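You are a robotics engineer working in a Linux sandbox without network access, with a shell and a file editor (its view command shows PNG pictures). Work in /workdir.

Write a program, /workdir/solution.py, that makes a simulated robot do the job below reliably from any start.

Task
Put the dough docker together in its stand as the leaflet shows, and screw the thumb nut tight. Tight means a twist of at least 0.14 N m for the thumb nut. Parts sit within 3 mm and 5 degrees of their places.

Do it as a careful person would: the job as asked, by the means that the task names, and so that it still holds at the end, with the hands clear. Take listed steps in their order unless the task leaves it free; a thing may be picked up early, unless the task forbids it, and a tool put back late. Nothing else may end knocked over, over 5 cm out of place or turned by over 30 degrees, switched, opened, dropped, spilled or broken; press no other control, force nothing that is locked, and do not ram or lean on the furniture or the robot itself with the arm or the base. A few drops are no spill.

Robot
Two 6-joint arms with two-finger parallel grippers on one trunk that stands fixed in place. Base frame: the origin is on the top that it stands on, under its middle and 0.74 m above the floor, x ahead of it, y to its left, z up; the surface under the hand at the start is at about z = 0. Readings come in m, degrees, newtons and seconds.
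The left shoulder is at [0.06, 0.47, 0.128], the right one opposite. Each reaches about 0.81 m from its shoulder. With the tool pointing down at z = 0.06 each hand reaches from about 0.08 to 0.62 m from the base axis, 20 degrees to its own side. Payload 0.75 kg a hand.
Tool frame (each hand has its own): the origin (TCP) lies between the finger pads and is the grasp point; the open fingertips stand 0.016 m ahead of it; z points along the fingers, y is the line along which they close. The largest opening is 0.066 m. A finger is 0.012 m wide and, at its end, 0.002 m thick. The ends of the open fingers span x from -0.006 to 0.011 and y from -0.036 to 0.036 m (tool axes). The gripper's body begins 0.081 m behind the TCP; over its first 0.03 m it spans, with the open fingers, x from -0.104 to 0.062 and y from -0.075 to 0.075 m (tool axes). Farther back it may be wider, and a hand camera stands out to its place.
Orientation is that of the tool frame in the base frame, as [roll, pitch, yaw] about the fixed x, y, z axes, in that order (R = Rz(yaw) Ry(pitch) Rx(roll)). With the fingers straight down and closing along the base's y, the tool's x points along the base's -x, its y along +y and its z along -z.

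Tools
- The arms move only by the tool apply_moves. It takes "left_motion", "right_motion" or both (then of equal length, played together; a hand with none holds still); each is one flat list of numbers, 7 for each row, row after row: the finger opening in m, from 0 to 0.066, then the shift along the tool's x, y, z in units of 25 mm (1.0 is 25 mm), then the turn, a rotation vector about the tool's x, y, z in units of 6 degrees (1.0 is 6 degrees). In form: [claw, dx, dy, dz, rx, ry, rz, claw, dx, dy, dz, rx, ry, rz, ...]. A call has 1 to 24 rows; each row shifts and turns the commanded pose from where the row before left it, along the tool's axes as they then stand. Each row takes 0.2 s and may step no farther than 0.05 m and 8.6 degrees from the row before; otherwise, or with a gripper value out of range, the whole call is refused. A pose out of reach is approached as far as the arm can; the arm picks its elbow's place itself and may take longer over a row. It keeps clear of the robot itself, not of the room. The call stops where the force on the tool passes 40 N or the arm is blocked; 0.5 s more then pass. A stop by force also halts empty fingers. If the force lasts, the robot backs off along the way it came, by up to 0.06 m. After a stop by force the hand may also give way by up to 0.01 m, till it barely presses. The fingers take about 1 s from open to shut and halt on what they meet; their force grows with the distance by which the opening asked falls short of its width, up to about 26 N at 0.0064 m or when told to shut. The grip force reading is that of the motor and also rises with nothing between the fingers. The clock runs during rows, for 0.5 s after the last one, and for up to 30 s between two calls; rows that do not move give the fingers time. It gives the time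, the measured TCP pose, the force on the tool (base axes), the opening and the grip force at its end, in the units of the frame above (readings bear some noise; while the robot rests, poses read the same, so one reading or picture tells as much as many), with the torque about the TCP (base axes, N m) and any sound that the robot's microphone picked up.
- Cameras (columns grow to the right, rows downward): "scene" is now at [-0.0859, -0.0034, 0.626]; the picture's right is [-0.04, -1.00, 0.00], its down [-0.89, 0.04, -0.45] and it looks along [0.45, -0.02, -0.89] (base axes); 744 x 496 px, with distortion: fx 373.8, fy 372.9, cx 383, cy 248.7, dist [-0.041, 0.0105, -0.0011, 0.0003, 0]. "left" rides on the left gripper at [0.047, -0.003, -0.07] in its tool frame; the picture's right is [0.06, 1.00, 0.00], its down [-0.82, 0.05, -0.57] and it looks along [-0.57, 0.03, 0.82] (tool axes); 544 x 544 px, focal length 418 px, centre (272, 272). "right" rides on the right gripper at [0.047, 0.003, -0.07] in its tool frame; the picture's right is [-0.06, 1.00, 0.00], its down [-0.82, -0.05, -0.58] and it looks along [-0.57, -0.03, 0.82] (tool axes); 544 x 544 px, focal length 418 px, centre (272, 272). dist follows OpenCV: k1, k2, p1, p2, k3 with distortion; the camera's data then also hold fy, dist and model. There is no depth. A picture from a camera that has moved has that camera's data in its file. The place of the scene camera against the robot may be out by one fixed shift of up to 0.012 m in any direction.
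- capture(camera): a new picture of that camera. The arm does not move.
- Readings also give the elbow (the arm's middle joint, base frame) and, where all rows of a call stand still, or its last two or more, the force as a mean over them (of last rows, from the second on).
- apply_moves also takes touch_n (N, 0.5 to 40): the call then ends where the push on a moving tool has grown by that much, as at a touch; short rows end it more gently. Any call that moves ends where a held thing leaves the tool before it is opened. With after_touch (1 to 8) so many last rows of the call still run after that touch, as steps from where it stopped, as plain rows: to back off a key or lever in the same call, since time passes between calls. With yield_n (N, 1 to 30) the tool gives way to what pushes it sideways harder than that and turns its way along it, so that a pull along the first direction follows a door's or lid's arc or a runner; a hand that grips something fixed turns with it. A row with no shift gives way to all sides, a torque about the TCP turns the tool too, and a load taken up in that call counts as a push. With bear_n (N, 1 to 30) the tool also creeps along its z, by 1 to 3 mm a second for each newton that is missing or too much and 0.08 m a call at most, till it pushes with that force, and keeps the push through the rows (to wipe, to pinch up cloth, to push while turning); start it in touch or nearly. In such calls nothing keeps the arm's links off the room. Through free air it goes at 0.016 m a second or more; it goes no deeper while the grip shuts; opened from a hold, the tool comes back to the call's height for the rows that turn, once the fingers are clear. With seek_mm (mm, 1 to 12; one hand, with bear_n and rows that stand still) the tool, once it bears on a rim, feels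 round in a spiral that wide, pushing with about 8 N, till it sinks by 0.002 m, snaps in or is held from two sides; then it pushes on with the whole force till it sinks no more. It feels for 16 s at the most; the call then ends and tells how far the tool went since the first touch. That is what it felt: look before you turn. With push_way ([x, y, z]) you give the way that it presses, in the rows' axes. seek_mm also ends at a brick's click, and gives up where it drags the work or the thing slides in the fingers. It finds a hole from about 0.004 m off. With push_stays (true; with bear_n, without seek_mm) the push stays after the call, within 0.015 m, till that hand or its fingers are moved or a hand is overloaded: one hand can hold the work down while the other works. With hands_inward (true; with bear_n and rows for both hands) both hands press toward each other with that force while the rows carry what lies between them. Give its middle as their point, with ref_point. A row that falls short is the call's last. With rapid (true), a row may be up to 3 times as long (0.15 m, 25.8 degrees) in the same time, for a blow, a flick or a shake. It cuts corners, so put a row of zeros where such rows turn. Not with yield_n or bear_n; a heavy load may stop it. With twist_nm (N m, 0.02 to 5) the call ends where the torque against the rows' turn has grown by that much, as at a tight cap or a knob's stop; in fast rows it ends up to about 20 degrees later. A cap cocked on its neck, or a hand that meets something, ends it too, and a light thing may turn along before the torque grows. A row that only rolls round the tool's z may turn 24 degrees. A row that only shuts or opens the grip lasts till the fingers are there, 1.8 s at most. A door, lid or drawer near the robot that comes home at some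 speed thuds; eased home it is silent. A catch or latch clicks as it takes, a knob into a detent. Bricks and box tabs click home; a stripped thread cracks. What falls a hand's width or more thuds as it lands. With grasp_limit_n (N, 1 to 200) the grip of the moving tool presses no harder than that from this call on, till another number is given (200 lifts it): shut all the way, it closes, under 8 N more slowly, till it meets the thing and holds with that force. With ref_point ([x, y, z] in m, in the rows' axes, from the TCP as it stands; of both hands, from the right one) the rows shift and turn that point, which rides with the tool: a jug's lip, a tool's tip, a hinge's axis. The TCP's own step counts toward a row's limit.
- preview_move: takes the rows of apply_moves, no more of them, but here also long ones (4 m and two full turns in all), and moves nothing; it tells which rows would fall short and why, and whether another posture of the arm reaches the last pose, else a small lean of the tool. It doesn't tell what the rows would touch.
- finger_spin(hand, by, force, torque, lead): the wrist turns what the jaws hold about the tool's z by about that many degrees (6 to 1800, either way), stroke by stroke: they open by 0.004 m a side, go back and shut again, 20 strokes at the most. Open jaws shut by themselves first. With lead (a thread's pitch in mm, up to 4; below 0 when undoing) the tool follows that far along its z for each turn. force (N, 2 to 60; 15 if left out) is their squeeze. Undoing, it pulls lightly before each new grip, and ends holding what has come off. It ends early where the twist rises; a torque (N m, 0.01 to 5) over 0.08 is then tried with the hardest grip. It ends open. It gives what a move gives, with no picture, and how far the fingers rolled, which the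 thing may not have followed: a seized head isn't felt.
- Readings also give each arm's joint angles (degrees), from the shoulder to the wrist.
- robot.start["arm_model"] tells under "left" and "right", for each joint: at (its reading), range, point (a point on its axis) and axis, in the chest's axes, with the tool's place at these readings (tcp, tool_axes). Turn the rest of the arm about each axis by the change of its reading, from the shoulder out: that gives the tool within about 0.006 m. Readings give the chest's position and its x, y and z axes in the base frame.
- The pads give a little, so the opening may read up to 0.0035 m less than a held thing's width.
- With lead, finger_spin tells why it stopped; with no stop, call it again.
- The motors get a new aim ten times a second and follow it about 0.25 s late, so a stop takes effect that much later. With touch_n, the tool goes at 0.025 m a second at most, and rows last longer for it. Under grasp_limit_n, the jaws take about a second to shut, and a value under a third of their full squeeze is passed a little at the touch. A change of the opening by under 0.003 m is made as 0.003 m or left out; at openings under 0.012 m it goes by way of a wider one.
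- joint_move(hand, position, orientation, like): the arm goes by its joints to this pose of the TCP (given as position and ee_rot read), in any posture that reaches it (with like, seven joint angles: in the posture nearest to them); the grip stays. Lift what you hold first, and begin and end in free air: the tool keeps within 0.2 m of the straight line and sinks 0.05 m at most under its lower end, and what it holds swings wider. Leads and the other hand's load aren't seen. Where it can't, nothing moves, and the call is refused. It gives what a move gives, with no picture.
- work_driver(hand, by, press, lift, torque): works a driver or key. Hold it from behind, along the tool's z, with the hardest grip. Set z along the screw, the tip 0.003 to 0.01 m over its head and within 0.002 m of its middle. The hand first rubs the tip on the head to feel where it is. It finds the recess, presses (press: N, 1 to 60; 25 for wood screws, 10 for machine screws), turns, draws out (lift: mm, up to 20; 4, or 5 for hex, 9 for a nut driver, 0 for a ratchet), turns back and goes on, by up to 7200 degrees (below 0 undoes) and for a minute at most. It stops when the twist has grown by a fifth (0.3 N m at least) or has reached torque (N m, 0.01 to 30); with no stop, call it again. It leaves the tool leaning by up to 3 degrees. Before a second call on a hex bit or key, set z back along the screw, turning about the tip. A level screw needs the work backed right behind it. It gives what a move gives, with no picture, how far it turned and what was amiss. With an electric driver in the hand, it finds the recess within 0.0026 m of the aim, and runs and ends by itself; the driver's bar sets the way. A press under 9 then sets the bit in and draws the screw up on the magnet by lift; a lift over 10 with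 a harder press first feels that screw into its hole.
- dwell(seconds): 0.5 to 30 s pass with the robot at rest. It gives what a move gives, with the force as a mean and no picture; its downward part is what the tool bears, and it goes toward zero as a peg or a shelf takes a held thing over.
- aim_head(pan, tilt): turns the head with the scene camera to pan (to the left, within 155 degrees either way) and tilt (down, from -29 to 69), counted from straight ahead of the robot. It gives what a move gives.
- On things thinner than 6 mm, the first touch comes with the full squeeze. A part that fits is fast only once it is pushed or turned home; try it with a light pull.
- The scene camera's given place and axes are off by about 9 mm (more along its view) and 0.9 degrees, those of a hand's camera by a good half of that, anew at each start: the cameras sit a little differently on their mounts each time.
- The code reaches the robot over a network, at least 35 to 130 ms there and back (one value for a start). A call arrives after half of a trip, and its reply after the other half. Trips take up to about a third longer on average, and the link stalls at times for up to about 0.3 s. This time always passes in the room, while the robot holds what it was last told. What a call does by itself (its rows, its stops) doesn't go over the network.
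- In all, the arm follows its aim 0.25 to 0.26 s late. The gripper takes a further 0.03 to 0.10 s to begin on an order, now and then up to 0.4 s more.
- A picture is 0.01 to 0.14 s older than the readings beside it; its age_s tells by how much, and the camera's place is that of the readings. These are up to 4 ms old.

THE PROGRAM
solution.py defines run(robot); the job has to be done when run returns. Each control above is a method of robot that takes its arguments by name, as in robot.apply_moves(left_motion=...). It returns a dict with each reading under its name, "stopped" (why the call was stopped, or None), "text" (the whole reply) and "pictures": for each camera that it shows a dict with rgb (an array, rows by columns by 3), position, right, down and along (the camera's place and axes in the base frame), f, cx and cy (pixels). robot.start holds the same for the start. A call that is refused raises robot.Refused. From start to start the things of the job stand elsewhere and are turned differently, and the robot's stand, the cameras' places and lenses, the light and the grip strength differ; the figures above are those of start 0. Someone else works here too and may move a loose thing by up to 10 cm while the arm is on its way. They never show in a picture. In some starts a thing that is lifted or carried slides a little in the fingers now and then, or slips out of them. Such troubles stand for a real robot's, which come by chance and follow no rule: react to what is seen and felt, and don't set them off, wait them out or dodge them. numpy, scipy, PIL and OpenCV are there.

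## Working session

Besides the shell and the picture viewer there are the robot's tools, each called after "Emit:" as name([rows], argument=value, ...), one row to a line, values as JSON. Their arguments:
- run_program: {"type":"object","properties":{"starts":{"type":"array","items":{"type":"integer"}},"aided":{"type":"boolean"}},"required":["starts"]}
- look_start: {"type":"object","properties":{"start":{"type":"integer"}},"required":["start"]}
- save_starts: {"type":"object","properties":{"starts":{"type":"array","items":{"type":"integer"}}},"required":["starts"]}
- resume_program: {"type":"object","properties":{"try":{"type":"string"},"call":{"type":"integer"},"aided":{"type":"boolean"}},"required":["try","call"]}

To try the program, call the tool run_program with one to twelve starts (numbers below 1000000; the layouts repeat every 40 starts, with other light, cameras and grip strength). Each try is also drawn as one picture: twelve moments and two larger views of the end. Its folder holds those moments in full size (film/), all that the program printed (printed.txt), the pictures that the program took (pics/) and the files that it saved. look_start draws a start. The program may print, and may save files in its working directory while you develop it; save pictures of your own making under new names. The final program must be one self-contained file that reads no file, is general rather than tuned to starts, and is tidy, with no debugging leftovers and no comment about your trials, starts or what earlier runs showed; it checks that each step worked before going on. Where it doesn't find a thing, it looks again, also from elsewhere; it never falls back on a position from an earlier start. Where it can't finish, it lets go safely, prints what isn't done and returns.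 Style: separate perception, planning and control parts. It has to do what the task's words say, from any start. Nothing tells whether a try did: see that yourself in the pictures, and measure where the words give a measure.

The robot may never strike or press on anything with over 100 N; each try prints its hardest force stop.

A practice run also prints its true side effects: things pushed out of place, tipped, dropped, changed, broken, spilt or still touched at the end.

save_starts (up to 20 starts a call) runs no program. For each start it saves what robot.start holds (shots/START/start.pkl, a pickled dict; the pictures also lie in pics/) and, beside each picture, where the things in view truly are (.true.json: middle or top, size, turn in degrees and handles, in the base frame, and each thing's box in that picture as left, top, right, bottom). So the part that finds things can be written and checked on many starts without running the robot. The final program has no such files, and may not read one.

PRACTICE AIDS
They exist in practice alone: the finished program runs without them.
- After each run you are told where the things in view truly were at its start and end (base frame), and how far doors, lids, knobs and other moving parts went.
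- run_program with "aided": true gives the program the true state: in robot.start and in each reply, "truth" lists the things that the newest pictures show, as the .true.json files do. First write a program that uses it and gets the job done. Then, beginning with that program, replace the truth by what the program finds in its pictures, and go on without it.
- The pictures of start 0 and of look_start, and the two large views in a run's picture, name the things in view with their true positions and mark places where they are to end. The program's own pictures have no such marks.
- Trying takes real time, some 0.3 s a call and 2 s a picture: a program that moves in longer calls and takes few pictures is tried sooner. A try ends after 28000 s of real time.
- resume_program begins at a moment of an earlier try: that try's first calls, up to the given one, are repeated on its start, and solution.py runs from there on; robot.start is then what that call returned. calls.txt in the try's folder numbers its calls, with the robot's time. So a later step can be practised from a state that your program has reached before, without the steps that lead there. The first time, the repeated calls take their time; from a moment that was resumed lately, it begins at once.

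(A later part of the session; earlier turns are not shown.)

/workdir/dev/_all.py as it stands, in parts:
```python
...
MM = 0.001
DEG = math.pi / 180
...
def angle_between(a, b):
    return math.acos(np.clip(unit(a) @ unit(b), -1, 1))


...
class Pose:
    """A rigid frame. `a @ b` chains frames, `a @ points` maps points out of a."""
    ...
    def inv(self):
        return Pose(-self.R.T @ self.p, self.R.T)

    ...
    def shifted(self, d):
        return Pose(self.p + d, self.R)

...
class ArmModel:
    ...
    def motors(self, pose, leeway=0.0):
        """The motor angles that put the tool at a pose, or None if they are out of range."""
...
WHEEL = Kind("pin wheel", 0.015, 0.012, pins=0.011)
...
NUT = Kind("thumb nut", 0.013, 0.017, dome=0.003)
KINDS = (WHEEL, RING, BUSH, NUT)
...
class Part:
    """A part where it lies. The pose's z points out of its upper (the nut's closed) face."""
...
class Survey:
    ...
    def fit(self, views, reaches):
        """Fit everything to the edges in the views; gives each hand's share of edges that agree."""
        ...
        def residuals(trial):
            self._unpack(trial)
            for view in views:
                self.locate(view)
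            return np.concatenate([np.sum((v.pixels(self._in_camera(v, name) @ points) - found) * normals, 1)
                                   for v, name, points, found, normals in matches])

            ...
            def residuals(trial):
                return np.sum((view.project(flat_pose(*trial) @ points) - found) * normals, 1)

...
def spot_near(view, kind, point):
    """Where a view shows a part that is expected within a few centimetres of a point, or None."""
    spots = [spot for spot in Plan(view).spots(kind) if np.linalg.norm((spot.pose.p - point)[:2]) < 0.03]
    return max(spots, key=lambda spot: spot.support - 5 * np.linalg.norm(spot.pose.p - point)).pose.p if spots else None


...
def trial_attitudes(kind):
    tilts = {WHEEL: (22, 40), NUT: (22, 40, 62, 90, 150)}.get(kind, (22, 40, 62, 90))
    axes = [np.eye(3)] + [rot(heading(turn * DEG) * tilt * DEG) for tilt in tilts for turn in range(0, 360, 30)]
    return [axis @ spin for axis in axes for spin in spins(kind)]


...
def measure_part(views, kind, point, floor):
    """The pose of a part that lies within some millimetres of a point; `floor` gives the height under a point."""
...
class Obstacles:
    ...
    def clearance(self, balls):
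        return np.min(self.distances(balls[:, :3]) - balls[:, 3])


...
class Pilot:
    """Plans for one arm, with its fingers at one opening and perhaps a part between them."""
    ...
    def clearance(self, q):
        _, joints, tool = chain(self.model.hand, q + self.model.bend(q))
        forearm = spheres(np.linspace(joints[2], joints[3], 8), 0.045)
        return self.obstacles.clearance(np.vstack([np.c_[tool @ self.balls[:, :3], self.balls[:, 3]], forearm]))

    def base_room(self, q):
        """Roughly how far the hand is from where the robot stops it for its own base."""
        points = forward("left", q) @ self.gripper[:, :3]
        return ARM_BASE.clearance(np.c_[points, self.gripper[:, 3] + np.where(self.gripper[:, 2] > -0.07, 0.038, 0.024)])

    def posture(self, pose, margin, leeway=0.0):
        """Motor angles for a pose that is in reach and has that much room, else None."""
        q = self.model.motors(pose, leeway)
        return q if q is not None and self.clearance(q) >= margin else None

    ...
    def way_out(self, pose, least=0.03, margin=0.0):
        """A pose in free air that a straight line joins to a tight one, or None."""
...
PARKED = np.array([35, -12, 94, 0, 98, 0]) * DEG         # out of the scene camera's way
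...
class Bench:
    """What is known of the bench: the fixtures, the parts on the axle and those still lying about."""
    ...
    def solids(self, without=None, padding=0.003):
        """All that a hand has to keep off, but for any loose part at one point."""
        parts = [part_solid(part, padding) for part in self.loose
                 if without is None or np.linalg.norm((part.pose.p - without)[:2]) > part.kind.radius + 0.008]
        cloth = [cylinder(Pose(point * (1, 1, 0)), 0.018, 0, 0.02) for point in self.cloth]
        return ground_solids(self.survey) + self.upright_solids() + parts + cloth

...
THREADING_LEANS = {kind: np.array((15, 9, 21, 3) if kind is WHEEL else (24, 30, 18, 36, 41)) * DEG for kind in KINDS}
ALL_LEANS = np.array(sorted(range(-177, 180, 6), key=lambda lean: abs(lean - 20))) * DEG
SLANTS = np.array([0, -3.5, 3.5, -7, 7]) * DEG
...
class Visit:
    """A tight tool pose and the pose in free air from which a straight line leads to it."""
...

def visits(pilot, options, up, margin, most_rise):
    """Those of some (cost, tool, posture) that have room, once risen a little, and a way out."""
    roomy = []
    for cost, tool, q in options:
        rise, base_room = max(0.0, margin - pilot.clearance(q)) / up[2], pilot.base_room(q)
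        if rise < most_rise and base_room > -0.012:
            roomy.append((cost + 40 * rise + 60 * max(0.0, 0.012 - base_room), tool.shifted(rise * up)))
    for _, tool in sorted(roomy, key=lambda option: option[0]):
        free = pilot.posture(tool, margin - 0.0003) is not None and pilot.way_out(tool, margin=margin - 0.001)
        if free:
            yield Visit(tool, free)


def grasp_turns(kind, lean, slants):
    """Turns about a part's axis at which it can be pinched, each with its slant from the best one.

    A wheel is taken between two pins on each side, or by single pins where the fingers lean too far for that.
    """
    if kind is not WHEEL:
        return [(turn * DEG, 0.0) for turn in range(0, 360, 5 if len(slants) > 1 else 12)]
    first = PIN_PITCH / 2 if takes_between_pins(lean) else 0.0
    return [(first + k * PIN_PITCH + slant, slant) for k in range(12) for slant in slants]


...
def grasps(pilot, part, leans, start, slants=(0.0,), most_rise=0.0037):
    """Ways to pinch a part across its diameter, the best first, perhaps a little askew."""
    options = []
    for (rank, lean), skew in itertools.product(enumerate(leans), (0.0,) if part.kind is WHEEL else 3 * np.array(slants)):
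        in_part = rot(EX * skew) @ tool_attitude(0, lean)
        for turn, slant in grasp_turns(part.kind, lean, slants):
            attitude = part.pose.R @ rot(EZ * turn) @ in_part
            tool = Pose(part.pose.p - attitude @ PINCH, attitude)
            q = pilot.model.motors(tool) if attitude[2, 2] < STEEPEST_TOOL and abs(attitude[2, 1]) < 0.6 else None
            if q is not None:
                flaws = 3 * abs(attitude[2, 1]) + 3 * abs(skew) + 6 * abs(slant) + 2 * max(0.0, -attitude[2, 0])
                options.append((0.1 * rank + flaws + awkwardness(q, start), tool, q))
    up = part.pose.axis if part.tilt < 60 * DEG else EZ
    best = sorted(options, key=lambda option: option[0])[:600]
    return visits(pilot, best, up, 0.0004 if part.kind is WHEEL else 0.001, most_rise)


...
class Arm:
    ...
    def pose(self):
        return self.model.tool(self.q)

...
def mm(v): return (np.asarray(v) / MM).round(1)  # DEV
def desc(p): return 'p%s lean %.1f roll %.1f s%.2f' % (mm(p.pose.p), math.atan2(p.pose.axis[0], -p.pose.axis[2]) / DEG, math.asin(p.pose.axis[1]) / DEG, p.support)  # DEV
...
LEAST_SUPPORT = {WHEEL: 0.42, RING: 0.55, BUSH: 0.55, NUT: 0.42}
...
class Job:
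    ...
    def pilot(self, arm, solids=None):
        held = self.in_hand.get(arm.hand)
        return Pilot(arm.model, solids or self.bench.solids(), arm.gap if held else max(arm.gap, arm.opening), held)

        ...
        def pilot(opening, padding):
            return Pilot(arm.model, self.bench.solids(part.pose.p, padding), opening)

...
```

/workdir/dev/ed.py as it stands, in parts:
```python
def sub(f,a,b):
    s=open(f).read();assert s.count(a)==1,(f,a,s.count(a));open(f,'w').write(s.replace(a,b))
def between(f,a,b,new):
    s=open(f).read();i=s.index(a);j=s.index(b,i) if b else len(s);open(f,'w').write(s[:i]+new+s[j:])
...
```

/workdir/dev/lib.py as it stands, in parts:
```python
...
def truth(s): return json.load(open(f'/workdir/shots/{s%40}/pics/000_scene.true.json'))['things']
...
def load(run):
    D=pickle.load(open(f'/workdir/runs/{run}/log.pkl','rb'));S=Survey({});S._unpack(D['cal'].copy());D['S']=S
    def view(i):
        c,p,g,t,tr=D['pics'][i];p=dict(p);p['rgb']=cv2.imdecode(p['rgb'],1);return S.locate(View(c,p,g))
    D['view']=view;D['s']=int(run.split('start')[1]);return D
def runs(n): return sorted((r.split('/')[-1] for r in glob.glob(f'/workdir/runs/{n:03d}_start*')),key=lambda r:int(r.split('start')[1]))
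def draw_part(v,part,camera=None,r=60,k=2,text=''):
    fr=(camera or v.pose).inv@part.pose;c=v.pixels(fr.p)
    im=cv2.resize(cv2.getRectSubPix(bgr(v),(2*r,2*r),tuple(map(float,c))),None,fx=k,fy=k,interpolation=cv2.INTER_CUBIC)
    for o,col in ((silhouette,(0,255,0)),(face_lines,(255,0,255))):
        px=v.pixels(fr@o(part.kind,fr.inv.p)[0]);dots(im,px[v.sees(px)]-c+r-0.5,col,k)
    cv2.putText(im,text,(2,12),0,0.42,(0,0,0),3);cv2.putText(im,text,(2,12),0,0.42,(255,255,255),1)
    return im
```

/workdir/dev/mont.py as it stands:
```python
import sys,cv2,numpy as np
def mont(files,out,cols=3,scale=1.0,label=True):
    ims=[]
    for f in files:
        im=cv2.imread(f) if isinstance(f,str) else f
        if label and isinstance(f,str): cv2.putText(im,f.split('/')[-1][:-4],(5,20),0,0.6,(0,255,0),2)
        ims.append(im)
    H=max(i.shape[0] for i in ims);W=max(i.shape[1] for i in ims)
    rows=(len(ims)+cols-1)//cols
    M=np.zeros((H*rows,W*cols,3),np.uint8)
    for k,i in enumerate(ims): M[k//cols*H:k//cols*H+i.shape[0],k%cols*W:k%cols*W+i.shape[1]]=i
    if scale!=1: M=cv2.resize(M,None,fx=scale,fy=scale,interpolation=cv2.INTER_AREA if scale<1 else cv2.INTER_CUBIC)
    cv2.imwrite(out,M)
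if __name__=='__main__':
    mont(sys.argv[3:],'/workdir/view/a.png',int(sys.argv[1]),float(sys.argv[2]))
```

```bash
cd /workdir/dev; cat > p1.py <<'E'
from ed import *
between(G,'def visits(','def grasp_turns','''def visits(pilot, options, up, margin, most_rise):
    """Those of some (cost, tool, posture) that have room, once risen a little, and a way out."""
    base_rooms = (pilot.base_room(q) for _, _, q in options)
    likely = [(cost + 150 * max(0.0, 0.014 - room), tool, q) for (cost, tool, q), room in zip(options, base_rooms) if room > -0.012]
    roomy = []
    for cost, tool, q in sorted(likely, key=lambda option: option[0])[:900]:
        rise = max(0.0, margin - pilot.clearance(q)) / up[2]
        if rise < most_rise:
            roomy.append((cost + 40 * rise, tool.shifted(rise * up)))
    for _, tool in sorted(roomy, key=lambda option: option[0]):
        free = pilot.posture(tool, margin - 0.0003) is not None and pilot.way_out(tool, margin=margin - 0.001)
        if free:
            yield Visit(tool, free)


''')
sub(G,'''    best = sorted(options, key=lambda option: option[0])[:600]
    return visits(pilot, best, up,''','''    return visits(pilot, options, up,''')
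sub(G,'range(0, 360, 5 if len(slants) > 1 else 12)','range(0, 360, 3 if len(slants) > 1 else 12)')
sub(G,'ALL_LEANS = np.array(sorted(range(-177, 180, 6), key=lambda lean: abs(lean - 20))) * DEG','ALL_LEANS = np.array(sorted(range(-177, 180, 3), key=lambda lean: abs(lean - 20))) * DEG')
sub(G,'options.append((0.1 * rank + flaws','options.append((0.1 * min(rank, 4) + 0.02 * rank + flaws')
E
cat ed.py; python3 p1.py; cat > t29.py <<'E'
from lib import *
for run in ('022_start95','022_start109','022_start114'):
    D=load(run);r=[r for r in D['rec'] if r['tag']=='inspect'][-1];kind=[k for k in KINDS if k.name==r['kind']][0]
    part=Part(kind,Pose(*r['pose']));S=D['S'];B=Bench(S);m=S.arms['right']
    pil=Pilot(m,B.solids(),2*kind.radius+0.01)
    for args in ((),(SLANTS,0.0055)):
        t=time.time();V=list(itertools.islice(grasps(pil,part,ALL_LEANS,PARKED,*args),6));print(run,len(V),'%.1fs'%(time.time()-t))
        for v in V:
            q=m.motors(v.tool);print('   ',(q/DEG).round(1),mm(pil.base_room(q)),mm(pil.base_room(m.motors(v.free))),desc(Part(kind,v.tool.inv@part.pose)))
E
python3 t29.py
```

```text
def sub(f,a,b):
    s=open(f).read();assert s.count(a)==1,(f,a,s.count(a));open(f,'w').write(s.replace(a,b))
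def between(f,a,b,new):
    s=open(f).read();i=s.index(a);j=s.index(b,i) if b else len(s);open(f,'w').write(s[:i]+new+s[j:])
K='src/20_kinematics.py';PL='src/60_planning.py';G='src/65_grasps.py';J='src/80_job.py';P='src/55_poses.py';C='src/70_control.py';T='src/30_things.py';S='src/45_survey.py';PA='src/50_parts.py';V='src/40_views.py'
022_start95 0 0.2s
022_start95 6 4.0s
    [ 75.4   0.5 151.7  43.3  61.5  26.8] 0.1 11.7 p[ 1.  -0.5 12.9] lean 81.0 roll 10.5 s0.00
    [ 74.8  -0.2 152.7  44.1  60.7  36.6] -5.6 8.8 p[ 1.5  0.  12.8] lean 81.0 roll 0.0 s0.00
    [ 74.1  -0.9 153.7  45.4  60.   24.9] -5.6 4.7 p[ 1.6 -0.4 12.8] lean 81.0 roll 10.5 s0.00
    [ 73.3  -1.5 154.6  46.2  59.1  34.5] -11.3 3.2 p[ 2.8  0.  12.6] lean 81.0 roll 0.0 s0.00
    [  74.5    5.6  148.7   43.1   67.6 -155.5] 6.6 18.2 p[ 6.3  0.5 12.6] lean -87.0 roll -10.5 s0.00
    [  75.1    5.6  148.3   42.9   68.  -144.3] 5.9 17.6 p[ 7.7 -0.  12.7] lean -87.0 roll -0.0 s0.00
022_start109 2 0.3s
    [ 73.6   1.  150.5  39.8  63.7  32.6] 0.5 13.1 p[ 2.   0.  12.8] lean 78.0 roll -0.0 s0.00
    [  74.8   -0.6  150.8   40.2   64.3 -146. ] 0.1 12.9 p[ 5.  -0.  12.8] lean -78.0 roll 0.0 s0.00
022_start109 6 4.0s
    [ 75.1   2.4 148.7  37.9  65.1  34. ] 6.9 18.1 p[ 2.   0.  12.8] lean 78.0 roll -0.0 s0.00
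    [ 75.5   3.  148.1  37.6  65.7  23.6] 9.2 21.2 p[ 1.7 -0.3 12.9] lean 78.0 roll 10.5 s0.00
    [ 73.6   1.  150.5  39.8  63.7  32.6] 0.5 13.1 p[ 2.   0.  12.8] lean 78.0 roll -0.0 s0.00
    [ 74.1   1.3 149.9  39.4  64.3  22.3] 3.2 16.7 p[ 1.1 -0.5 13. ] lean 78.0 roll 10.5 s0.00
    [ 72.1  -0.5 152.4  41.7  62.4  31. ] -5.7 8.1 p[ 1.8  0.  12.9] lean 78.0 roll -0.0 s0.00
    [  74.2    7.1  146.2   38.4   70.4 -148.5] 12.7 22.8 p[ 5.1  0.  12.7] lean -84.0 roll 0.0 s0.00
022_start114 3 0.3s
    [ 75.    1.6 150.6  41.3  62.3  36.2] 0.8 7.5 p[ 3.5 -0.  12.5] lean 66.0 roll 0.0 s0.00
    [  72.4    4.7  150.    43.9   66.6 -148.5] 0.5 6.9 p[ 4.3  0.  12.7] lean -72.0 roll -0.0 s0.00
    [  74.3    2.5  150.4   42.9   64.7 -145.6] 0.5 7.0 p[ 3.5  0.  12.5] lean -69.0 roll -0.0 s0.00
022_start114 6 4.3s
    [ 75.4   2.5 149.6  40.7  63.2  24.8] 5.6 13.3 p[ 3.  -0.1 12.7] lean 66.0 roll 10.5 s0.00
    [ 75.    1.6 150.6  41.3  62.3  36.2] 0.8 7.5 p[ 3.5 -0.  12.5] lean 66.0 roll 0.0 s0.00
    [ 74.2   1.2 151.4  42.7  61.7  23.8] -0.0 8.7 p[ 3.5  0.  12.5] lean 66.0 roll 10.5 s0.00
    [ 73.9   0.2 152.4  43.4  60.8  35.3] -5.0 2.6 p[ 3.5  0.  12.5] lean 66.0 roll 0.0 s0.00
    [  75.1    7.   146.3   40.1   69.6 -146.2] 12.8 17.2 p[ 5.6 -0.  13.2] lean -72.0 roll -0.0 s0.00
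    [  74.6    7.4  146.6   40.4   69.4 -158. ] 12.3 18.5 p[ 4.3  0.2 12.8] lean -72.0 roll -10.5 s0.00
```

```bash
cd /workdir/dev; cat src/55_poses*; cat src/50_parts*
```

```text
# =============================================================================
# Perception: the exact pose of a part, and the axle's tip
# =============================================================================

def circle(count):
    return np.array([heading(angle) for angle in np.arange(count) * 2 * math.pi / count])


RIM, BORE_RIM, PINS = circle(48), circle(20), circle(12)
PIN_SECTIONS = np.array([[18.5, 2.5], [21.2, 2.1], [23.8, 1.75]]) * MM      # from the wheel's axis, and the pin's radius there


def rims(kind, eye):
    """Each circular edge of a part: its points, their outward directions, and how many of its two faces the eye sees."""
    slopes = unit(np.diff(kind.profile, axis=0))
    for (radius, z), before, after in zip(kind.profile[1:], slopes, slopes[1:]):
        normals = [RIM * slope[1] - EZ * slope[0] for slope in (before, after)]
        outwards = unit(normals[0] + normals[1])
        points = RIM * radius + EZ * z - 0.0002 * outwards
        yield points, outwards, sum(np.sum(normal * (eye - points), axis=1) > 0 for normal in normals)


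def hub_outline(kind, eye):
    """Pieces of the outline of a part's round body, each as points, tangents and outward directions."""
    pieces = [(points[faces == 1], np.cross(EZ, RIM[faces == 1]), out[faces == 1]) for points, out, faces in rims(kind, eye)]
    aside = np.hypot(eye[0], eye[1])
    for side in (-1, 1) if aside > 0.3 * abs(eye[2]) else ():
        out = np.tile(heading(math.atan2(eye[1], eye[0]) + side * math.acos(min(1.0, kind.hub / aside))), (3, 1))
        pieces.append((out * kind.hub + np.outer(np.linspace(*kind.profile[1:3, 1], 5)[1:4], EZ), np.tile(EZ, (3, 1)), out))
    return pieces


def pins_outline(eye):
    """The like pieces for the sides and ends of a wheel's pins."""
    across = unit(np.cross(PINS, eye))
    pieces = [(PINS * reach + side * girth * across, PINS - side * 0.14 * across, side * across)
              for side in (-1, 1) for reach, girth in PIN_SECTIONS]
    return pieces + [(PINS * WHEEL.radius, across, PINS)]


def against_wheel(points, eye):
    """Which points an eye sees in front of or behind a wheel's hub or pins."""
    rays = unit(points - eye)
    to_pins = (PINS[:, None] * PIN_SECTIONS[:, :1]).reshape(-1, 3) - eye
    misses = np.sum(to_pins ** 2, axis=1) - (rays @ to_pins.T) ** 2
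    at_faces = (np.array([[-0.5], [0.5]]) * WHEEL.height - eye[2]) / (rays[:, 2] + 1e-12)
    nearest = np.clip(-rays[:, :2] @ eye[:2] / np.sum(rays[:, :2] ** 2, axis=1), at_faces.min(0), at_faces.max(0))
    return (np.any(misses < np.tile(PIN_SECTIONS[:, 1], len(PINS)) ** 2, axis=1)
            | (np.linalg.norm(eye[:2] + rays[:, :2] * nearest[:, None], axis=1) < WHEEL.hub))


def silhouette(kind, eye):
    """Points on a part's outer outline and their anticlockwise tangents, all in its own frame."""
    from_above = abs(unit(eye)[2]) > 0.6
    pieces = ([] if kind is WHEEL and from_above else hub_outline(kind, eye)) + (pins_outline(eye) if kind is WHEEL else [])
    points, tangents, outwards = (np.vstack(column) for column in zip(*pieces))
    normals = unit(np.cross(tangents, eye - points))
    sides = np.sign(np.sum(normals * outwards, axis=1))[:, None]
    keep = ~against_wheel(points + 0.0008 * sides * normals, eye) if kind is WHEEL else slice(None)
    return points[keep], (tangents * sides)[keep]


def face_lines(kind, eye):
    """Points and tangents on the circles that show within a part's outline."""
    side = math.copysign(1, eye[2])
    edge, _, faces = list(rims(kind, eye))[int(side > 0)]
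    points = edge[faces >= (1 if kind is WHEEL else 2)][::2]
    if abs(eye[2]) > 0.35 * np.linalg.norm(eye) and (kind is not NUT or side < 0):
        points = np.vstack([points, BORE_RIM * BORE_RADIUS + EZ * side * (kind.height / 2 - 0.001)])
    return points, unit(np.cross(EZ, points))


class Sighting:
    """A view in which one part is looked for. `camera` is its pose in the frame that the part is sought in."""

    def __init__(self, view, kind, camera=None):
        self.view, self.kind, self.camera = view, kind, camera or view.pose
        self.signal = view.image if kind is NUT else standing_out(kind, view.image)
        self.faint = 1 + 0.012 * np.median(view.image[::8, ::8, 1])

    def edges(self, pose, reach):
        """Model points, the edges found for them, their normals, and how many points were in sight."""
        frame = self.camera.inv @ pose
        found, count = [], 0
        for outline, image in ((silhouette, self.signal), (face_lines, self.view.image)):
            points, tangents = outline(self.kind, frame.inv.p)
            px, normals = edge_normals(self.view, frame, points, tangents)
            keep = self.view.sees(px)
            edges, strength = find_edges(image, px[keep], normals[keep], reach)
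            strong = strength > self.faint
            found.append((points[keep][strong], edges[strong], normals[keep][strong]))
            count += keep.sum()
        return *(np.vstack(column) for column in zip(*found)), count

    def contradicts(self, pose):
        """Whether the nut shows a hole where this pose has its dome, or none where it has its hole."""
        frame = self.camera.inv @ pose
        facing = unit(frame.inv.p)[2]
        face = EZ * math.copysign(NUT.height / 2, facing)
        middle, around = (np.median(sample(self.view.image[..., 0], self.view.pixels(frame @ (face + RIM * radius))))
                          for radius in (0.0018, 0.007))
        return abs(facing) > 0.35 and (middle < 0.5 * around) != (facing < 0)

    def search(self, point, spread, poses):
        """For each trial attitude the best place across the line of sight, as (score, pose)."""
        depth = (self.camera.inv @ point)[2]
        scale = self.view.f / depth
        steps = np.arange(-spread, spread + 1e-4, 0.0011) * scale
        shifts = np.array(list(itertools.product(steps, steps)))
        blurred = cv2.GaussianBlur(self.signal, (0, 0), 0.0003 * scale)
        cap, results = 12 * self.faint, []
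        for attitude in poses:
            frame = self.camera.inv @ Pose(point, attitude)
            px, normals = edge_normals(self.view, frame, *silhouette(self.kind, frame.inv.p))
            keep = self.view.sees(px)
            inner, outer = (sample(blurred, (px + side * 0.0008 * scale * normals)[keep] + shifts[:, None]) for side in (-1, 1))
            step = np.linalg.norm(inner - outer, axis=2) if inner.ndim == 3 else inner - outer
            scores = np.clip(step, -cap, cap).sum(1) / (keep.sum() + 8) / cap
            shift = self.camera.R[:, :2] @ shifts[scores.argmax()] / scale
            results.append((scores.max(), Pose(point + shift, attitude)))
        return sorted(results, key=lambda result: -result[0])


def refine(sightings, pose, sigma, reaches=(6, 4, 2.5, 2)):
    """Fit a part's pose to the edges in some sightings, near a first guess with these standard errors.

    All sightings but the last may be shifted a little, so that the answer suits the hand where it now is.
    """
    x = np.zeros(6 + 2 * (len(sightings) - 1))
    sigma = np.r_[sigma, np.full(len(x) - 6, 0.001)]

    def placed(trial, k):
        shift = sightings[k].camera.R[:, :2] @ np.r_[trial[6:], 0, 0][2 * k:2 * k + 2]
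        return pose.nudged(trial[:6]).shifted(shift)

    def residuals(trial):
        return np.concatenate([np.sum((s.view.pixels((s.camera.inv @ placed(trial, k)) @ points) - edges) * normals, 1)
                               for k, (s, (points, edges, normals, _)) in enumerate(zip(sightings, matches))])

    for reach in reaches:
        matches = [s.edges(placed(x, k), reach) for k, s in enumerate(sightings)]
        for _ in range(2):
            x = least_squares_step(residuals, x, sigma / 3, scale=max(0.6, reach / 4))
    support = np.sum(np.exp(-residuals(x) ** 2 / 1.5)) / (sum(match[3] for match in matches) + 3)
    kind, pose = sightings[0].kind, pose.nudged(x[:6])
    return Part(kind, pose, support * (0.6 if kind is NUT and any(s.contradicts(pose) for s in sightings) else 1))


def spins(kind):
    return [rot(EZ * k * PIN_PITCH / 6) for k in range(6 if kind is WHEEL else 1)]


def trial_attitudes(kind):
    tilts = {WHEEL: (22, 40), NUT: (22, 40, 62, 90, 150)}.get(kind, (22, 40, 62, 90))
    axes = [np.eye(3)] + [rot(heading(turn * DEG) * tilt * DEG) for tilt in tilts for turn in range(0, 360, 30)]
    return [axis @ spin for axis in axes for spin in spins(kind)]


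LOOSE = np.r_[[20 * DEG] * 3, 0.008, 0.008, 0.003]
LYING_FLAT = np.r_[0.01 * DEG, 0.01 * DEG, 10 * DEG, 0.008, 0.008, 0.0003]


def measure_part(views, kind, point, floor):
    """The pose of a part that lies within some millimetres of a point; `floor` gives the height under a point."""
    sightings = [Sighting(view, kind) for view in views]
    guesses = [pose for s in sightings for _, pose in s.search(point, 0.011, trial_attitudes(kind))[:4]]
    part = max((refine(sightings, pose, LOOSE) for pose in guesses), key=lambda fitted: fitted.support)
    turned = refine(sightings, part.pose @ TURNED_OVER, LOOSE)
    part = max(part, turned, key=lambda fitted: fitted.support if kind is NUT else fitted.pose.axis[2])
    point = np.r_[part.pose.p[:2], floor(part.pose.p) + kind.height / 2]
    level = sightings[-1].search(point, 0.006, spins(kind))[0][1]
    flat = refine(sightings, Pose(np.r_[level.p[:2], point[2]], level.R), LYING_FLAT)
    flat.free = part  # DEV
    return flat if part.tilt < FLAT or flat.support > 0.93 * part.support else part


def find_again(view, part):
    """A part's pose from one more view, close by. Its size in the picture tells how far off it is."""
    sightings = [Sighting(view, part.kind)]
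    tilt = 0.01 * DEG if part.tilt < FLAT else 2 * DEG
    sigma = np.r_[tilt, tilt, 4 * DEG, 0.003, 0.003, 0.002]
    guesses = part.pose, sightings[0].search(part.pose.p, 0.009, [part.pose.R])[0][1]
    return max((refine(sightings, pose, sigma, (10, 6, 4, 2.5, 2)) for pose in guesses), key=lambda found: found.support)


def find_held(view, before):
    """The part between the fingers, in the tool's frame, given how it lay there before."""
    sightings = [Sighting(view, before.kind, view.mount)]
    sigma = np.r_[[5 * DEG] * 3, [0.002] * 3]
    guesses = before.pose, sightings[0].search(before.pose.p, 0.005, [before.pose.R])[0][1]
    return max((refine(sightings, pose, sigma, (10, 6, 4, 2.5, 2)) for pose in guesses), key=lambda part: part.support)


def fits_gap(kind, gap):
    """Whether the fingers' opening is that of a sound grip across a part."""
    return -0.004 < gap - 2 * kind.radius < 0.0015


def find_stacked(view, kind, seat):
    """The part that best fits a view near its seat on the axle."""
    sightings = [Sighting(view, kind)]
    sigma = np.r_[[(3 if kind is NUT else 1) * DEG] * 2, 6 * DEG, 0.002, 0.002, 0.002]
    guesses = [seat] + [pose for _, pose in sightings[0].search(seat.p, 0.004, [seat.R @ spin for spin in spins(kind)])[:3]]
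    return max((refine(sightings, pose, sigma) for pose in guesses), key=lambda part: part.support)


def find_tip(view, guess, spread):
    """The middle of the axle's flat end, an even disc with a rim, and how clearly it shows."""
    steps = np.arange(-spread, spread + 1e-4, 0.0003)
    centres = guess + np.array(list(itertools.product(steps, steps, [0])))

    def shades(radius):
        return sample(view.image, view.project(centres[:, None] + radius * RIM[::2]))

    face = np.concatenate([shades(0.0005), shades(0.0014), shades(TIP_RADIUS - 0.0007)], axis=1)
    shade = face.mean(1, keepdims=True)
    unevenness = np.linalg.norm(face - shade, axis=2).mean(1)
    rim = np.sqrt(np.linalg.norm(shades(TIP_RADIUS + 0.0004) - shades(TIP_RADIUS - 0.0003), axis=2)).mean(1) ** 2
    clarity = rim / (unevenness + 3) * view.sees(view.project(centres))
    best, x = centres[clarity.argmax()], np.zeros(2)
    px, normals = edge_normals(view, view.pose.inv, best + TIP_RADIUS * RIM, np.cross(EZ, RIM))
    edges, strength = find_edges(view.image, px, normals, 1.5)
    keep = strength > 0.4 * np.median(strength)
    for _ in range(3):
        x = least_squares_step(lambda t: np.sum((view.project(best + np.r_[t, 0] + TIP_RADIUS * RIM) - edges) * normals, 1)[keep],
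                               x, [0.0003] * 2, scale=0.6)
    return best + np.r_[x, 0], float(clarity.max())


# =============================================================================
# Perception: the loose parts
# =============================================================================

def standing_out(kind, image):
    """A one-channel image in which a kind of part is brighter than the boards and the table."""
    red, green, blue = np.moveaxis(image, -1, 0)
    low, high = np.minimum(np.minimum(red, green), blue), np.maximum(np.maximum(red, green), blue)
    if kind is WHEEL:
        return 1.4 * low - high
    if kind is BUSH:
        return 0.8 * low - 1.1 * high
    if kind is RING:
        return red - 1.4 * green + 0.1 * blue
    return red - 1.3 * green - 0.25 * blue


def colour_fit(kind, image, brightness):
    """From 0 to 1, how well each pixel's colour suits a kind of part."""
    red, green, blue = np.moveaxis(np.log(np.maximum(image, 0) + 8), -1, 0)
    redness, yellowness, lightness = red - green, green - blue, green - np.log(brightness)

    def above(value, low, high):
        return np.clip((value - low) / (high - low), 0, 1)

    if kind is RING:
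        return above(redness - 0.5 * yellowness, 0.15, 0.4)
    if kind is NUT:
        return above(yellowness, 0.3, 0.55) * above(yellowness - redness, 0, 0.2)
    neutral = above(-np.abs(red - blue), -0.45, -0.25)
    return neutral * (above(lightness, -0.25, 0) if kind is WHEEL else above(-lightness, -0.05, 0.15))


class Plan:
    """A view redrawn as a map of the table."""

    CELL, LEVEL = 1.5 * MM, 0.014

    def __init__(self, view):
        xs, ys = np.arange(-0.16, 0.46, self.CELL), np.arange(-0.56, 0.56, self.CELL)
        self.points = np.stack(np.broadcast_arrays(xs[:, None], ys, self.LEVEL), -1)
        px = view.project(self.points)
        self.seen = view.sees(px).astype(np.float32)
        self.image = sample(view.image, px)
        self.brightness = 10 + (cv2.blur(self.image[..., 1] * self.seen, (81, 81))
                                / (cv2.blur(self.seen, (81, 81)) + 1e-3))
        red = colour_fit(RING, self.image, self.brightness) * self.seen
        self.cloth = cv2.blur(red, (41, 41)) > 0.25
        self.bare = self.seen * (cv2.dilate(self.cloth.astype(np.uint8), np.ones((25, 25))) == 0)

    def cloth_points(self):
        return self.points[::18, ::18][self.cloth[::18, ::18]]

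    def spots(self, kind):
        """The places where a disc of the kind's size and colour stands out all round."""
        offsets = np.arange(-26, 27) * self.CELL
        radius, angle = np.hypot(offsets[:, None], offsets), np.arctan2(offsets[:, None], offsets)

        def mean_over(image, mask):
            return cv2.filter2D(image, -1, (mask / mask.sum()).astype(np.float32))

        signal = standing_out(kind, self.image)
        core = (radius < 0.85 * kind.hub) & (radius > (0 if kind.hub < 0.014 else 0.005))
        around = (radius > kind.radius + 0.003) & (radius < kind.radius + 0.01)
        sectors = [mean_over(signal, around & (np.abs(wrap(angle - k * math.pi / 4)) < math.pi / 8)) for k in range(8)]
        contrast = (mean_over(signal, core) - np.sort(sectors, axis=0)[5:7].mean(0)) / self.brightness
        score = contrast * mean_over(colour_fit(kind, self.image, self.brightness), core) * self.bare
        peaks = (score == cv2.dilate(score, (radius < 1.5 * kind.radius).astype(np.uint8))) & (score > 0.03)
        return [Part(kind, Pose(point), float(value)) for point, value in zip(self.points[peaks], score[peaks])]

    def parts(self):
        """Everything that may be a part, the clearest first."""
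        found = []
        for part in sorted((spot for kind in KINDS for spot in self.spots(kind)), key=lambda spot: -spot.support):
            if all(np.linalg.norm(part.pose.p - other.pose.p) > other.kind.radius + 0.004 for other in found):
                found.append(part)
        return found


def spot_near(view, kind, point):
    """Where a view shows a part that is expected within a few centimetres of a point, or None."""
    spots = [spot for spot in Plan(view).spots(kind) if np.linalg.norm((spot.pose.p - point)[:2]) < 0.03]
    return max(spots, key=lambda spot: spot.support - 5 * np.linalg.norm(spot.pose.p - point)).pose.p if spots else None
```

```bash
cd /workdir/dev; cat > t30.py <<'E'
from lib import *
ims=[]
for n in (18,19,21,22):
  for run in runs(n):
    D=load(run)
    for r in D['rec']:
        if r['tag']=='inspect' and r['kind']==NUT.name:
            V=[D['view'](r['pic']-1),D['view'](r['pic'])];point=r['spot']
            pts=[p for p in (spot_near(v,NUT,point) for v in V) if p is not None];point=pts[0] if pts else point
            t=time.time();p=measure_part(V,NUT,point,D['S'].floor)
            print(len(ims)//2,run,r['pic'],'old s%.2f t%.0f'%(r['support'],Part(NUT,Pose(*r['pose'])).tilt/DEG),'new s%.2f t%.0f'%(p.support,p.tilt/DEG),mm(p.pose.p),mm(p.pose.p-point),'%.1fs'%(time.time()-t))
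            for v in V: ims.append(draw_part(v,p,r=50,k=2,text='%d s%.2f'%(len(ims)//2,p.support)))
mont(ims,'/workdir/view/a.png',8,1)
E
python3 t30.py
```

```text
0 018_start1 116 old s0.68 t0 new s0.68 t0 [ 143.6 -281.8   16.6] [-2.4 -5.3  2.6] 0.5s
1 018_start2 130 old s0.71 t0 new s0.71 t0 [ 186.3 -211.3   16.6] [-3.2 -3.8  2.6] 0.4s
2 018_start3 129 old s0.86 t23 new s0.86 t23 [  14.9 -308.8   12.4] [-3.6 -2.3 -1.6] 0.5s
3 018_start3 134 old s0.79 t0 new s0.79 t0 [ 127.  -294.7   16.5] [ 5.  -9.2  2.5] 0.4s
4 018_start9 116 old s0.73 t0 new s0.73 t0 [ 237.8 -271.1   16.5] [-2.7 -0.6  2.5] 0.4s
5 019_start50 135 old s0.72 t0 new s0.72 t0 [ 183.6 -321.5   16.6] [-2.9 -6.   2.6] 0.5s
6 019_start65 229 old s0.84 t0 new s0.84 t0 [ 212.1 -182.9   16.5] [-14.9   3.6   2.5] 0.5sTraceback (most recent call last):
  File "/workdir/dev/t30.py", line 5, in <module>
    D=load(run)
  File "/workdir/dev/lib.py", line 40, in load
    D=pickle.load(open(f'/workdir/runs/{run}/log.pkl','rb'));S=Survey({});S._unpack(D['cal'].copy());D['S']=S
                                                                                    ^^^^^^^^^^^^^
AttributeError: 'NoneType' object has no attribute 'copy'
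```

```bash
cd /workdir/dev; sed -i "s/S=Survey({});S._unpack(D\['cal'\].copy());D\['S'\]=S/S=Survey({});D['cal'] is None or S._unpack(D['cal'].copy());D['S']=S/" lib.py; python3 t30.py
```

```text
0 018_start1 116 old s0.68 t0 new s0.68 t0 [ 143.6 -281.8   16.6] [-2.4 -5.3  2.6] 0.4s
1 018_start2 130 old s0.71 t0 new s0.71 t0 [ 186.3 -211.3   16.6] [-3.2 -3.8  2.6] 0.4s
2 018_start3 129 old s0.86 t23 new s0.86 t23 [  14.9 -308.8   12.4] [-3.6 -2.3 -1.6] 0.4s
3 018_start3 134 old s0.79 t0 new s0.79 t0 [ 127.  -294.7   16.5] [ 5.  -9.2  2.5] 0.4s
4 018_start9 116 old s0.73 t0 new s0.73 t0 [ 237.8 -271.1   16.5] [-2.7 -0.6  2.5] 0.5s
5 019_start50 135 old s0.72 t0 new s0.72 t0 [ 183.6 -321.5   16.6] [-2.9 -6.   2.6] 0.4s
6 019_start65 229 old s0.84 t0 new s0.84 t0 [ 212.1 -182.9   16.5] [-14.9   3.6   2.5] 0.4s
7 021_start80 31 old s0.53 t0 new s0.53 t0 [   5.5 -175.4   16.6] [-4.  -2.4  2.6] 0.4s
8 021_start87 31 old s0.62 t27 new s0.62 t27 [ 230.9 -157.8   12.3] [ 2.4  1.7 -1.7] 0.4s
9 021_start91 21 old s0.83 t29 new s0.83 t29 [ -33.5 -196.3   12.3] [-4.  -0.8 -1.7] 0.4s
10 021_start93 31 old s0.57 t25 new s0.57 t25 [ 249.  -285.2   14.9] [-3.5 -1.2  0.9] 0.4s
11 021_start93 35 old s0.60 t89 new s0.60 t89 [ 250.4 -283.3   13.2] [ 0.9  2.2 -0.8] 0.4s
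12 021_start104 21 old s0.52 t27 new s0.52 t27 [ 116.3 -362.1   11.7] [ -2.7 -13.6  -2.3] 0.5s
13 021_start106 36 old s0.32 t89 new s0.32 t89 [ 253.3 -154.9   14.9] [3.8 0.1 0.9] 0.5s
14 021_start106 39 old s0.64 t0 new s0.64 t0 [ 264.8 -101.9    8.6] [-1.2 -2.4 -5.4] 0.4s
15 021_start115 21 old s0.69 t89 new s0.69 t89 [ 241.  -194.5   11.2] [ 0.5  1.  -2.8] 0.4s
16 022_start83 21 old s0.86 t23 new s0.86 t23 [  14.  -309.5   12.3] [-6.  -7.5 -1.7] 0.4s
17 022_start99 21 old s0.86 t0 new s0.86 t0 [ -24.3 -164.6   16.6] [-12.8   8.4   2.6] 0.4s
18 022_start131 21 old s0.84 t29 new s0.84 t29 [ -33.  -196.5   13.9] [-5.  -1.  -0.1] 0.5s
19 022_start146 36 old s0.78 t31 new s0.78 t31 [ 250.  -155.7   13.3] [-1.  -2.2 -0.7] 0.5s
```

View /workdir/view/a.png

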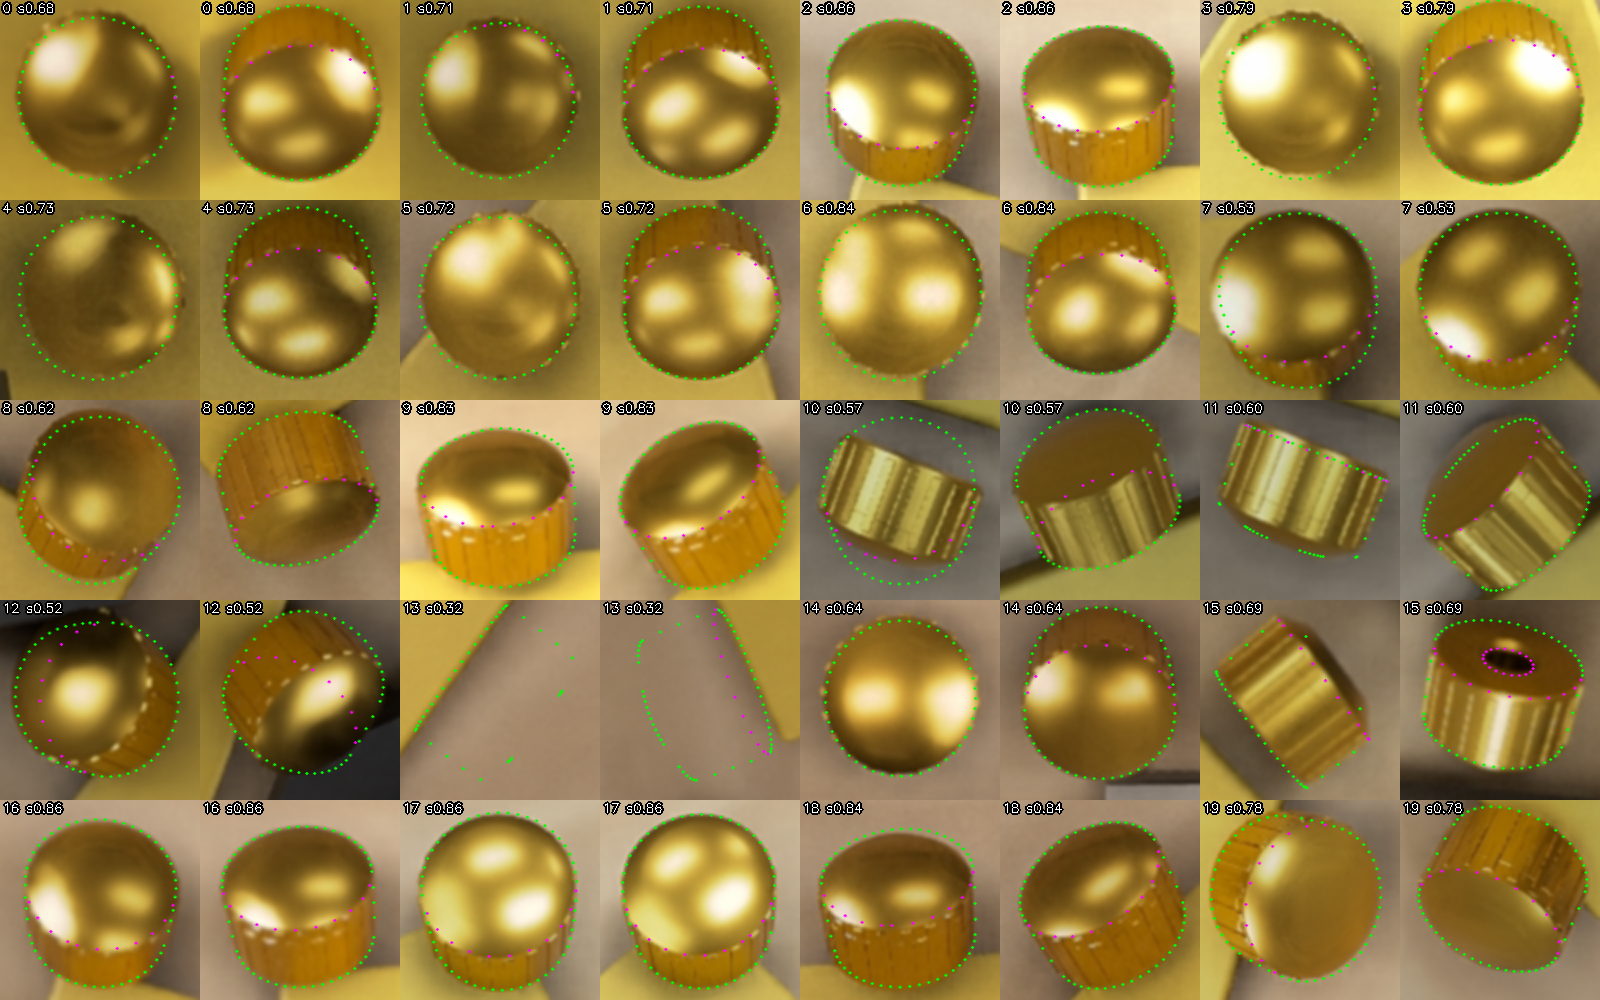

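```bash
cd /workdir/dev; python3 - <<'E'
from ed import *
sub(P,"trial_attitudes(kind))[:4]]","trial_attitudes(kind))[:4 if kind is WHEEL else 12]]")
E
python3 t30.py | awk '{print $1,$2,$5,$6,$8,$9,$NF}' | tr '\n' ';'
```

```text
0 018_start1 s0.68 t0 s0.68 t0 0.8s;1 018_start2 s0.71 t0 s0.70 t0 0.7s;2 018_start3 s0.86 t23 s0.86 t23 0.8s;3 018_start3 s0.79 t0 s0.79 t0 0.9s;4 018_start9 s0.73 t0 s0.73 t0 0.7s;5 019_start50 s0.72 t0 s0.68 t0 0.7s;6 019_start65 s0.84 t0 s0.84 t0 0.7s;7 021_start80 s0.53 t0 s0.53 t0 0.7s;8 021_start87 s0.62 t27 s0.63 t29 0.7s;9 021_start91 s0.83 t29 s0.84 t29 0.7s;10 021_start93 s0.57 t25 s0.57 t25 0.9s;11 021_start93 s0.60 t89 s0.60 t89 0.8s;12 021_start104 s0.52 t27 s0.70 t27 0.8s;13 021_start106 s0.32 t89 s0.32 t89 0.7s;14 021_start106 s0.64 t0 s0.68 t0 0.7s;15 021_start115 s0.69 t89 s0.69 t89 0.8s;16 022_start83 s0.86 t23 s0.86 t23 0.7s;17 022_start99 s0.86 t0 s0.84 t0 0.9s;18 022_start131 s0.84 t29 s0.84 t29 0.8s;19 022_start146 s0.78 t31 s0.78 t31 0.8s;
```

```bash
cd /workdir/dev; python3 - <<'E'
from ed import *
sub(P,'''    support = np.sum(np.exp(-residuals(x) ** 2 / 1.5)) / (sum(match[3] for match in matches) + 3)
''','''    fits = np.split(np.exp(-residuals(x) ** 2 / 1.5), np.cumsum([len(match[0]) for match in matches])[:-1])
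    support = 1 / np.mean([(match[3] + 3) / (fit.sum() + 1e-3) for fit, match in zip(fits, matches)])
''')
E
cat > t31.py <<'E'
from lib import *
out=[];ims=[]
for n in (19,21,22):
  for run in runs(n):
    D=load(run)
    for r in D['rec']:
        if r['tag']=='inspect':
            kind=[k for k in KINDS if k.name==r['kind']][0]
            V=[D['view'](r['pic']-1),D['view'](r['pic'])];point=r['spot']
            pts=[p for p in (spot_near(v,kind,point) for v in V) if p is not None];point=pts[0] if pts else point
            p=measure_part(V,kind,point,D['S'].floor);o=Part(kind,Pose(*r['pose']))
            d=np.linalg.norm(p.pose.p-o.pose.p)/MM;a=angle_between(p.pose.axis,o.pose.axis)/DEG;a=min(a,180-a) if kind is not NUT else a
            out.append((KINDS.index(kind),r['support'],p.support))
            if (d>1.5 or a>8 or p.support<LEAST_SUPPORT[kind]+0.05) and max(p.support,r['support'])>0.4:
                print(len(ims)//2,run,r['pic'],kind.name,'old s%.2f t%.0f new s%.2f t%.0f d%.1f a%.0f'%(r['support'],o.tilt/DEG,p.support,p.tilt/DEG,d,a))
                for v in V: ims.append(draw_part(v,p,r=80 if kind is WHEEL else 50,k=1.25 if kind is WHEEL else 2,text='%d s%.2f'%(len(ims)//2,p.support)))
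out=np.array(out)
for k in range(4): s=out[(out[:,0]==k)&(out[:,1]>0.45)];print(KINDS[k].name,len(s),np.percentile(s[:,2],[1,5,25,50]).round(2))
mont(ims[:48],'/workdir/view/a.png',8,1)
E
timeout 570 python3 t31.py
```

```text
0 019_start50 41 spacer ring old s0.43 t38 new s0.28 t64 d17.4 a63
1 019_start50 135 thumb nut old s0.72 t0 new s0.71 t10 d0.5 a10
2 019_start75 40 spacer ring old s0.59 t39 new s0.45 t39 d0.0 a0
3 019_start75 53 pin wheel old s0.49 t0 new s0.47 t0 d0.0 a0
4 021_start93 31 thumb nut old s0.57 t25 new s0.54 t87 d3.4 a110
5 021_start104 21 thumb nut old s0.52 t27 new s0.68 t27 d1.3 a52
6 021_start105 21 spacer ring old s0.87 t39 new s0.86 t39 d1.6 a0
7 021_start111 36 end bush old s0.56 t26 new s0.77 t20 d0.6 a20
8 021_start115 36 spacer ring old s0.80 t0 new s0.48 t0 d8.6 a0
pin wheel 131 [0.52 0.56 0.63 0.74]
spacer ring 102 [0.48 0.73 0.84 0.86]
end bush 43 [0.65 0.72 0.78 0.81]
thumb nut 14 [0.52 0.53 0.63 0.7 ]
```

View /workdir/view/a.png

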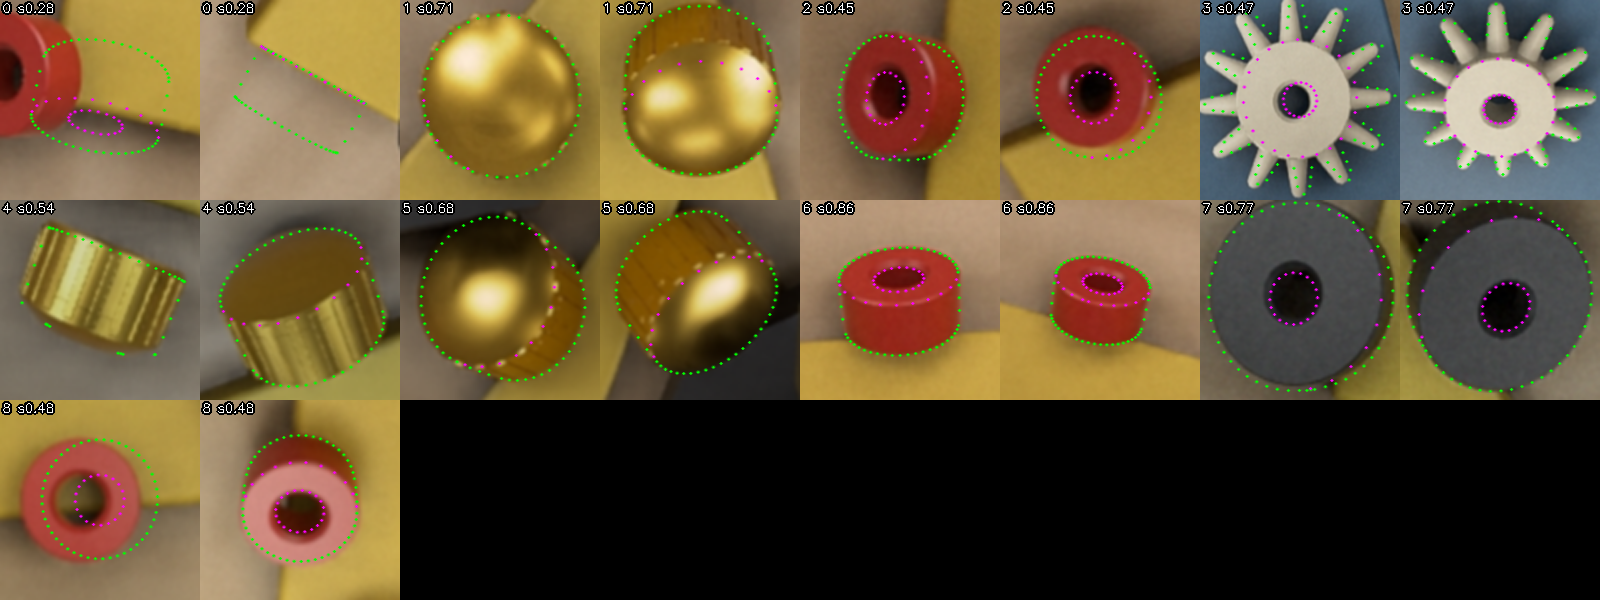

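```bash
cd /workdir/dev; grep -n "FLAT\b" src/* | head; grep -n "floor" src/*; python3 - <<'E'
from lib import *
t=sorted((round(x['tilt']),x['name'][:3]) for s in range(40) for x in truth(s) if x['tilt']>1 and any(k.name==x['name'] for k in KINDS));print(t)
E
```

```text
src/30_things.py:25:FLAT = 8 * DEG                                       # a part tilted less than this lies flat
src/55_poses.py:161:LYING_FLAT = np.r_[0.01 * DEG, 0.01 * DEG, 10 * DEG, 0.008, 0.008, 0.0003]
src/55_poses.py:173:    flat = refine(sightings, Pose(np.r_[level.p[:2], point[2]], level.R), LYING_FLAT)
src/55_poses.py:175:    return flat if part.tilt < FLAT or flat.support > 0.93 * part.support else part
src/55_poses.py:181:    tilt = 0.01 * DEG if part.tilt < FLAT else 2 * DEG
src/45_survey.py:100:    def floor(self, point):
src/55_poses.py:164:def measure_part(views, kind, point, floor):
src/55_poses.py:165:    """The pose of a part that lies within some millimetres of a point; `floor` gives the height under a point."""
src/55_poses.py:171:    point = np.r_[part.pose.p[:2], floor(part.pose.p) + kind.height / 2]
src/80_job.py:150:        part = measure_part(views, kind, point, self.bench.survey.floor)Traceback (most recent call last):
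  File "<stdin>", line 2, in <module>
  File "<stdin>", line 2, in <genexpr>
KeyError: 'tilt'
```

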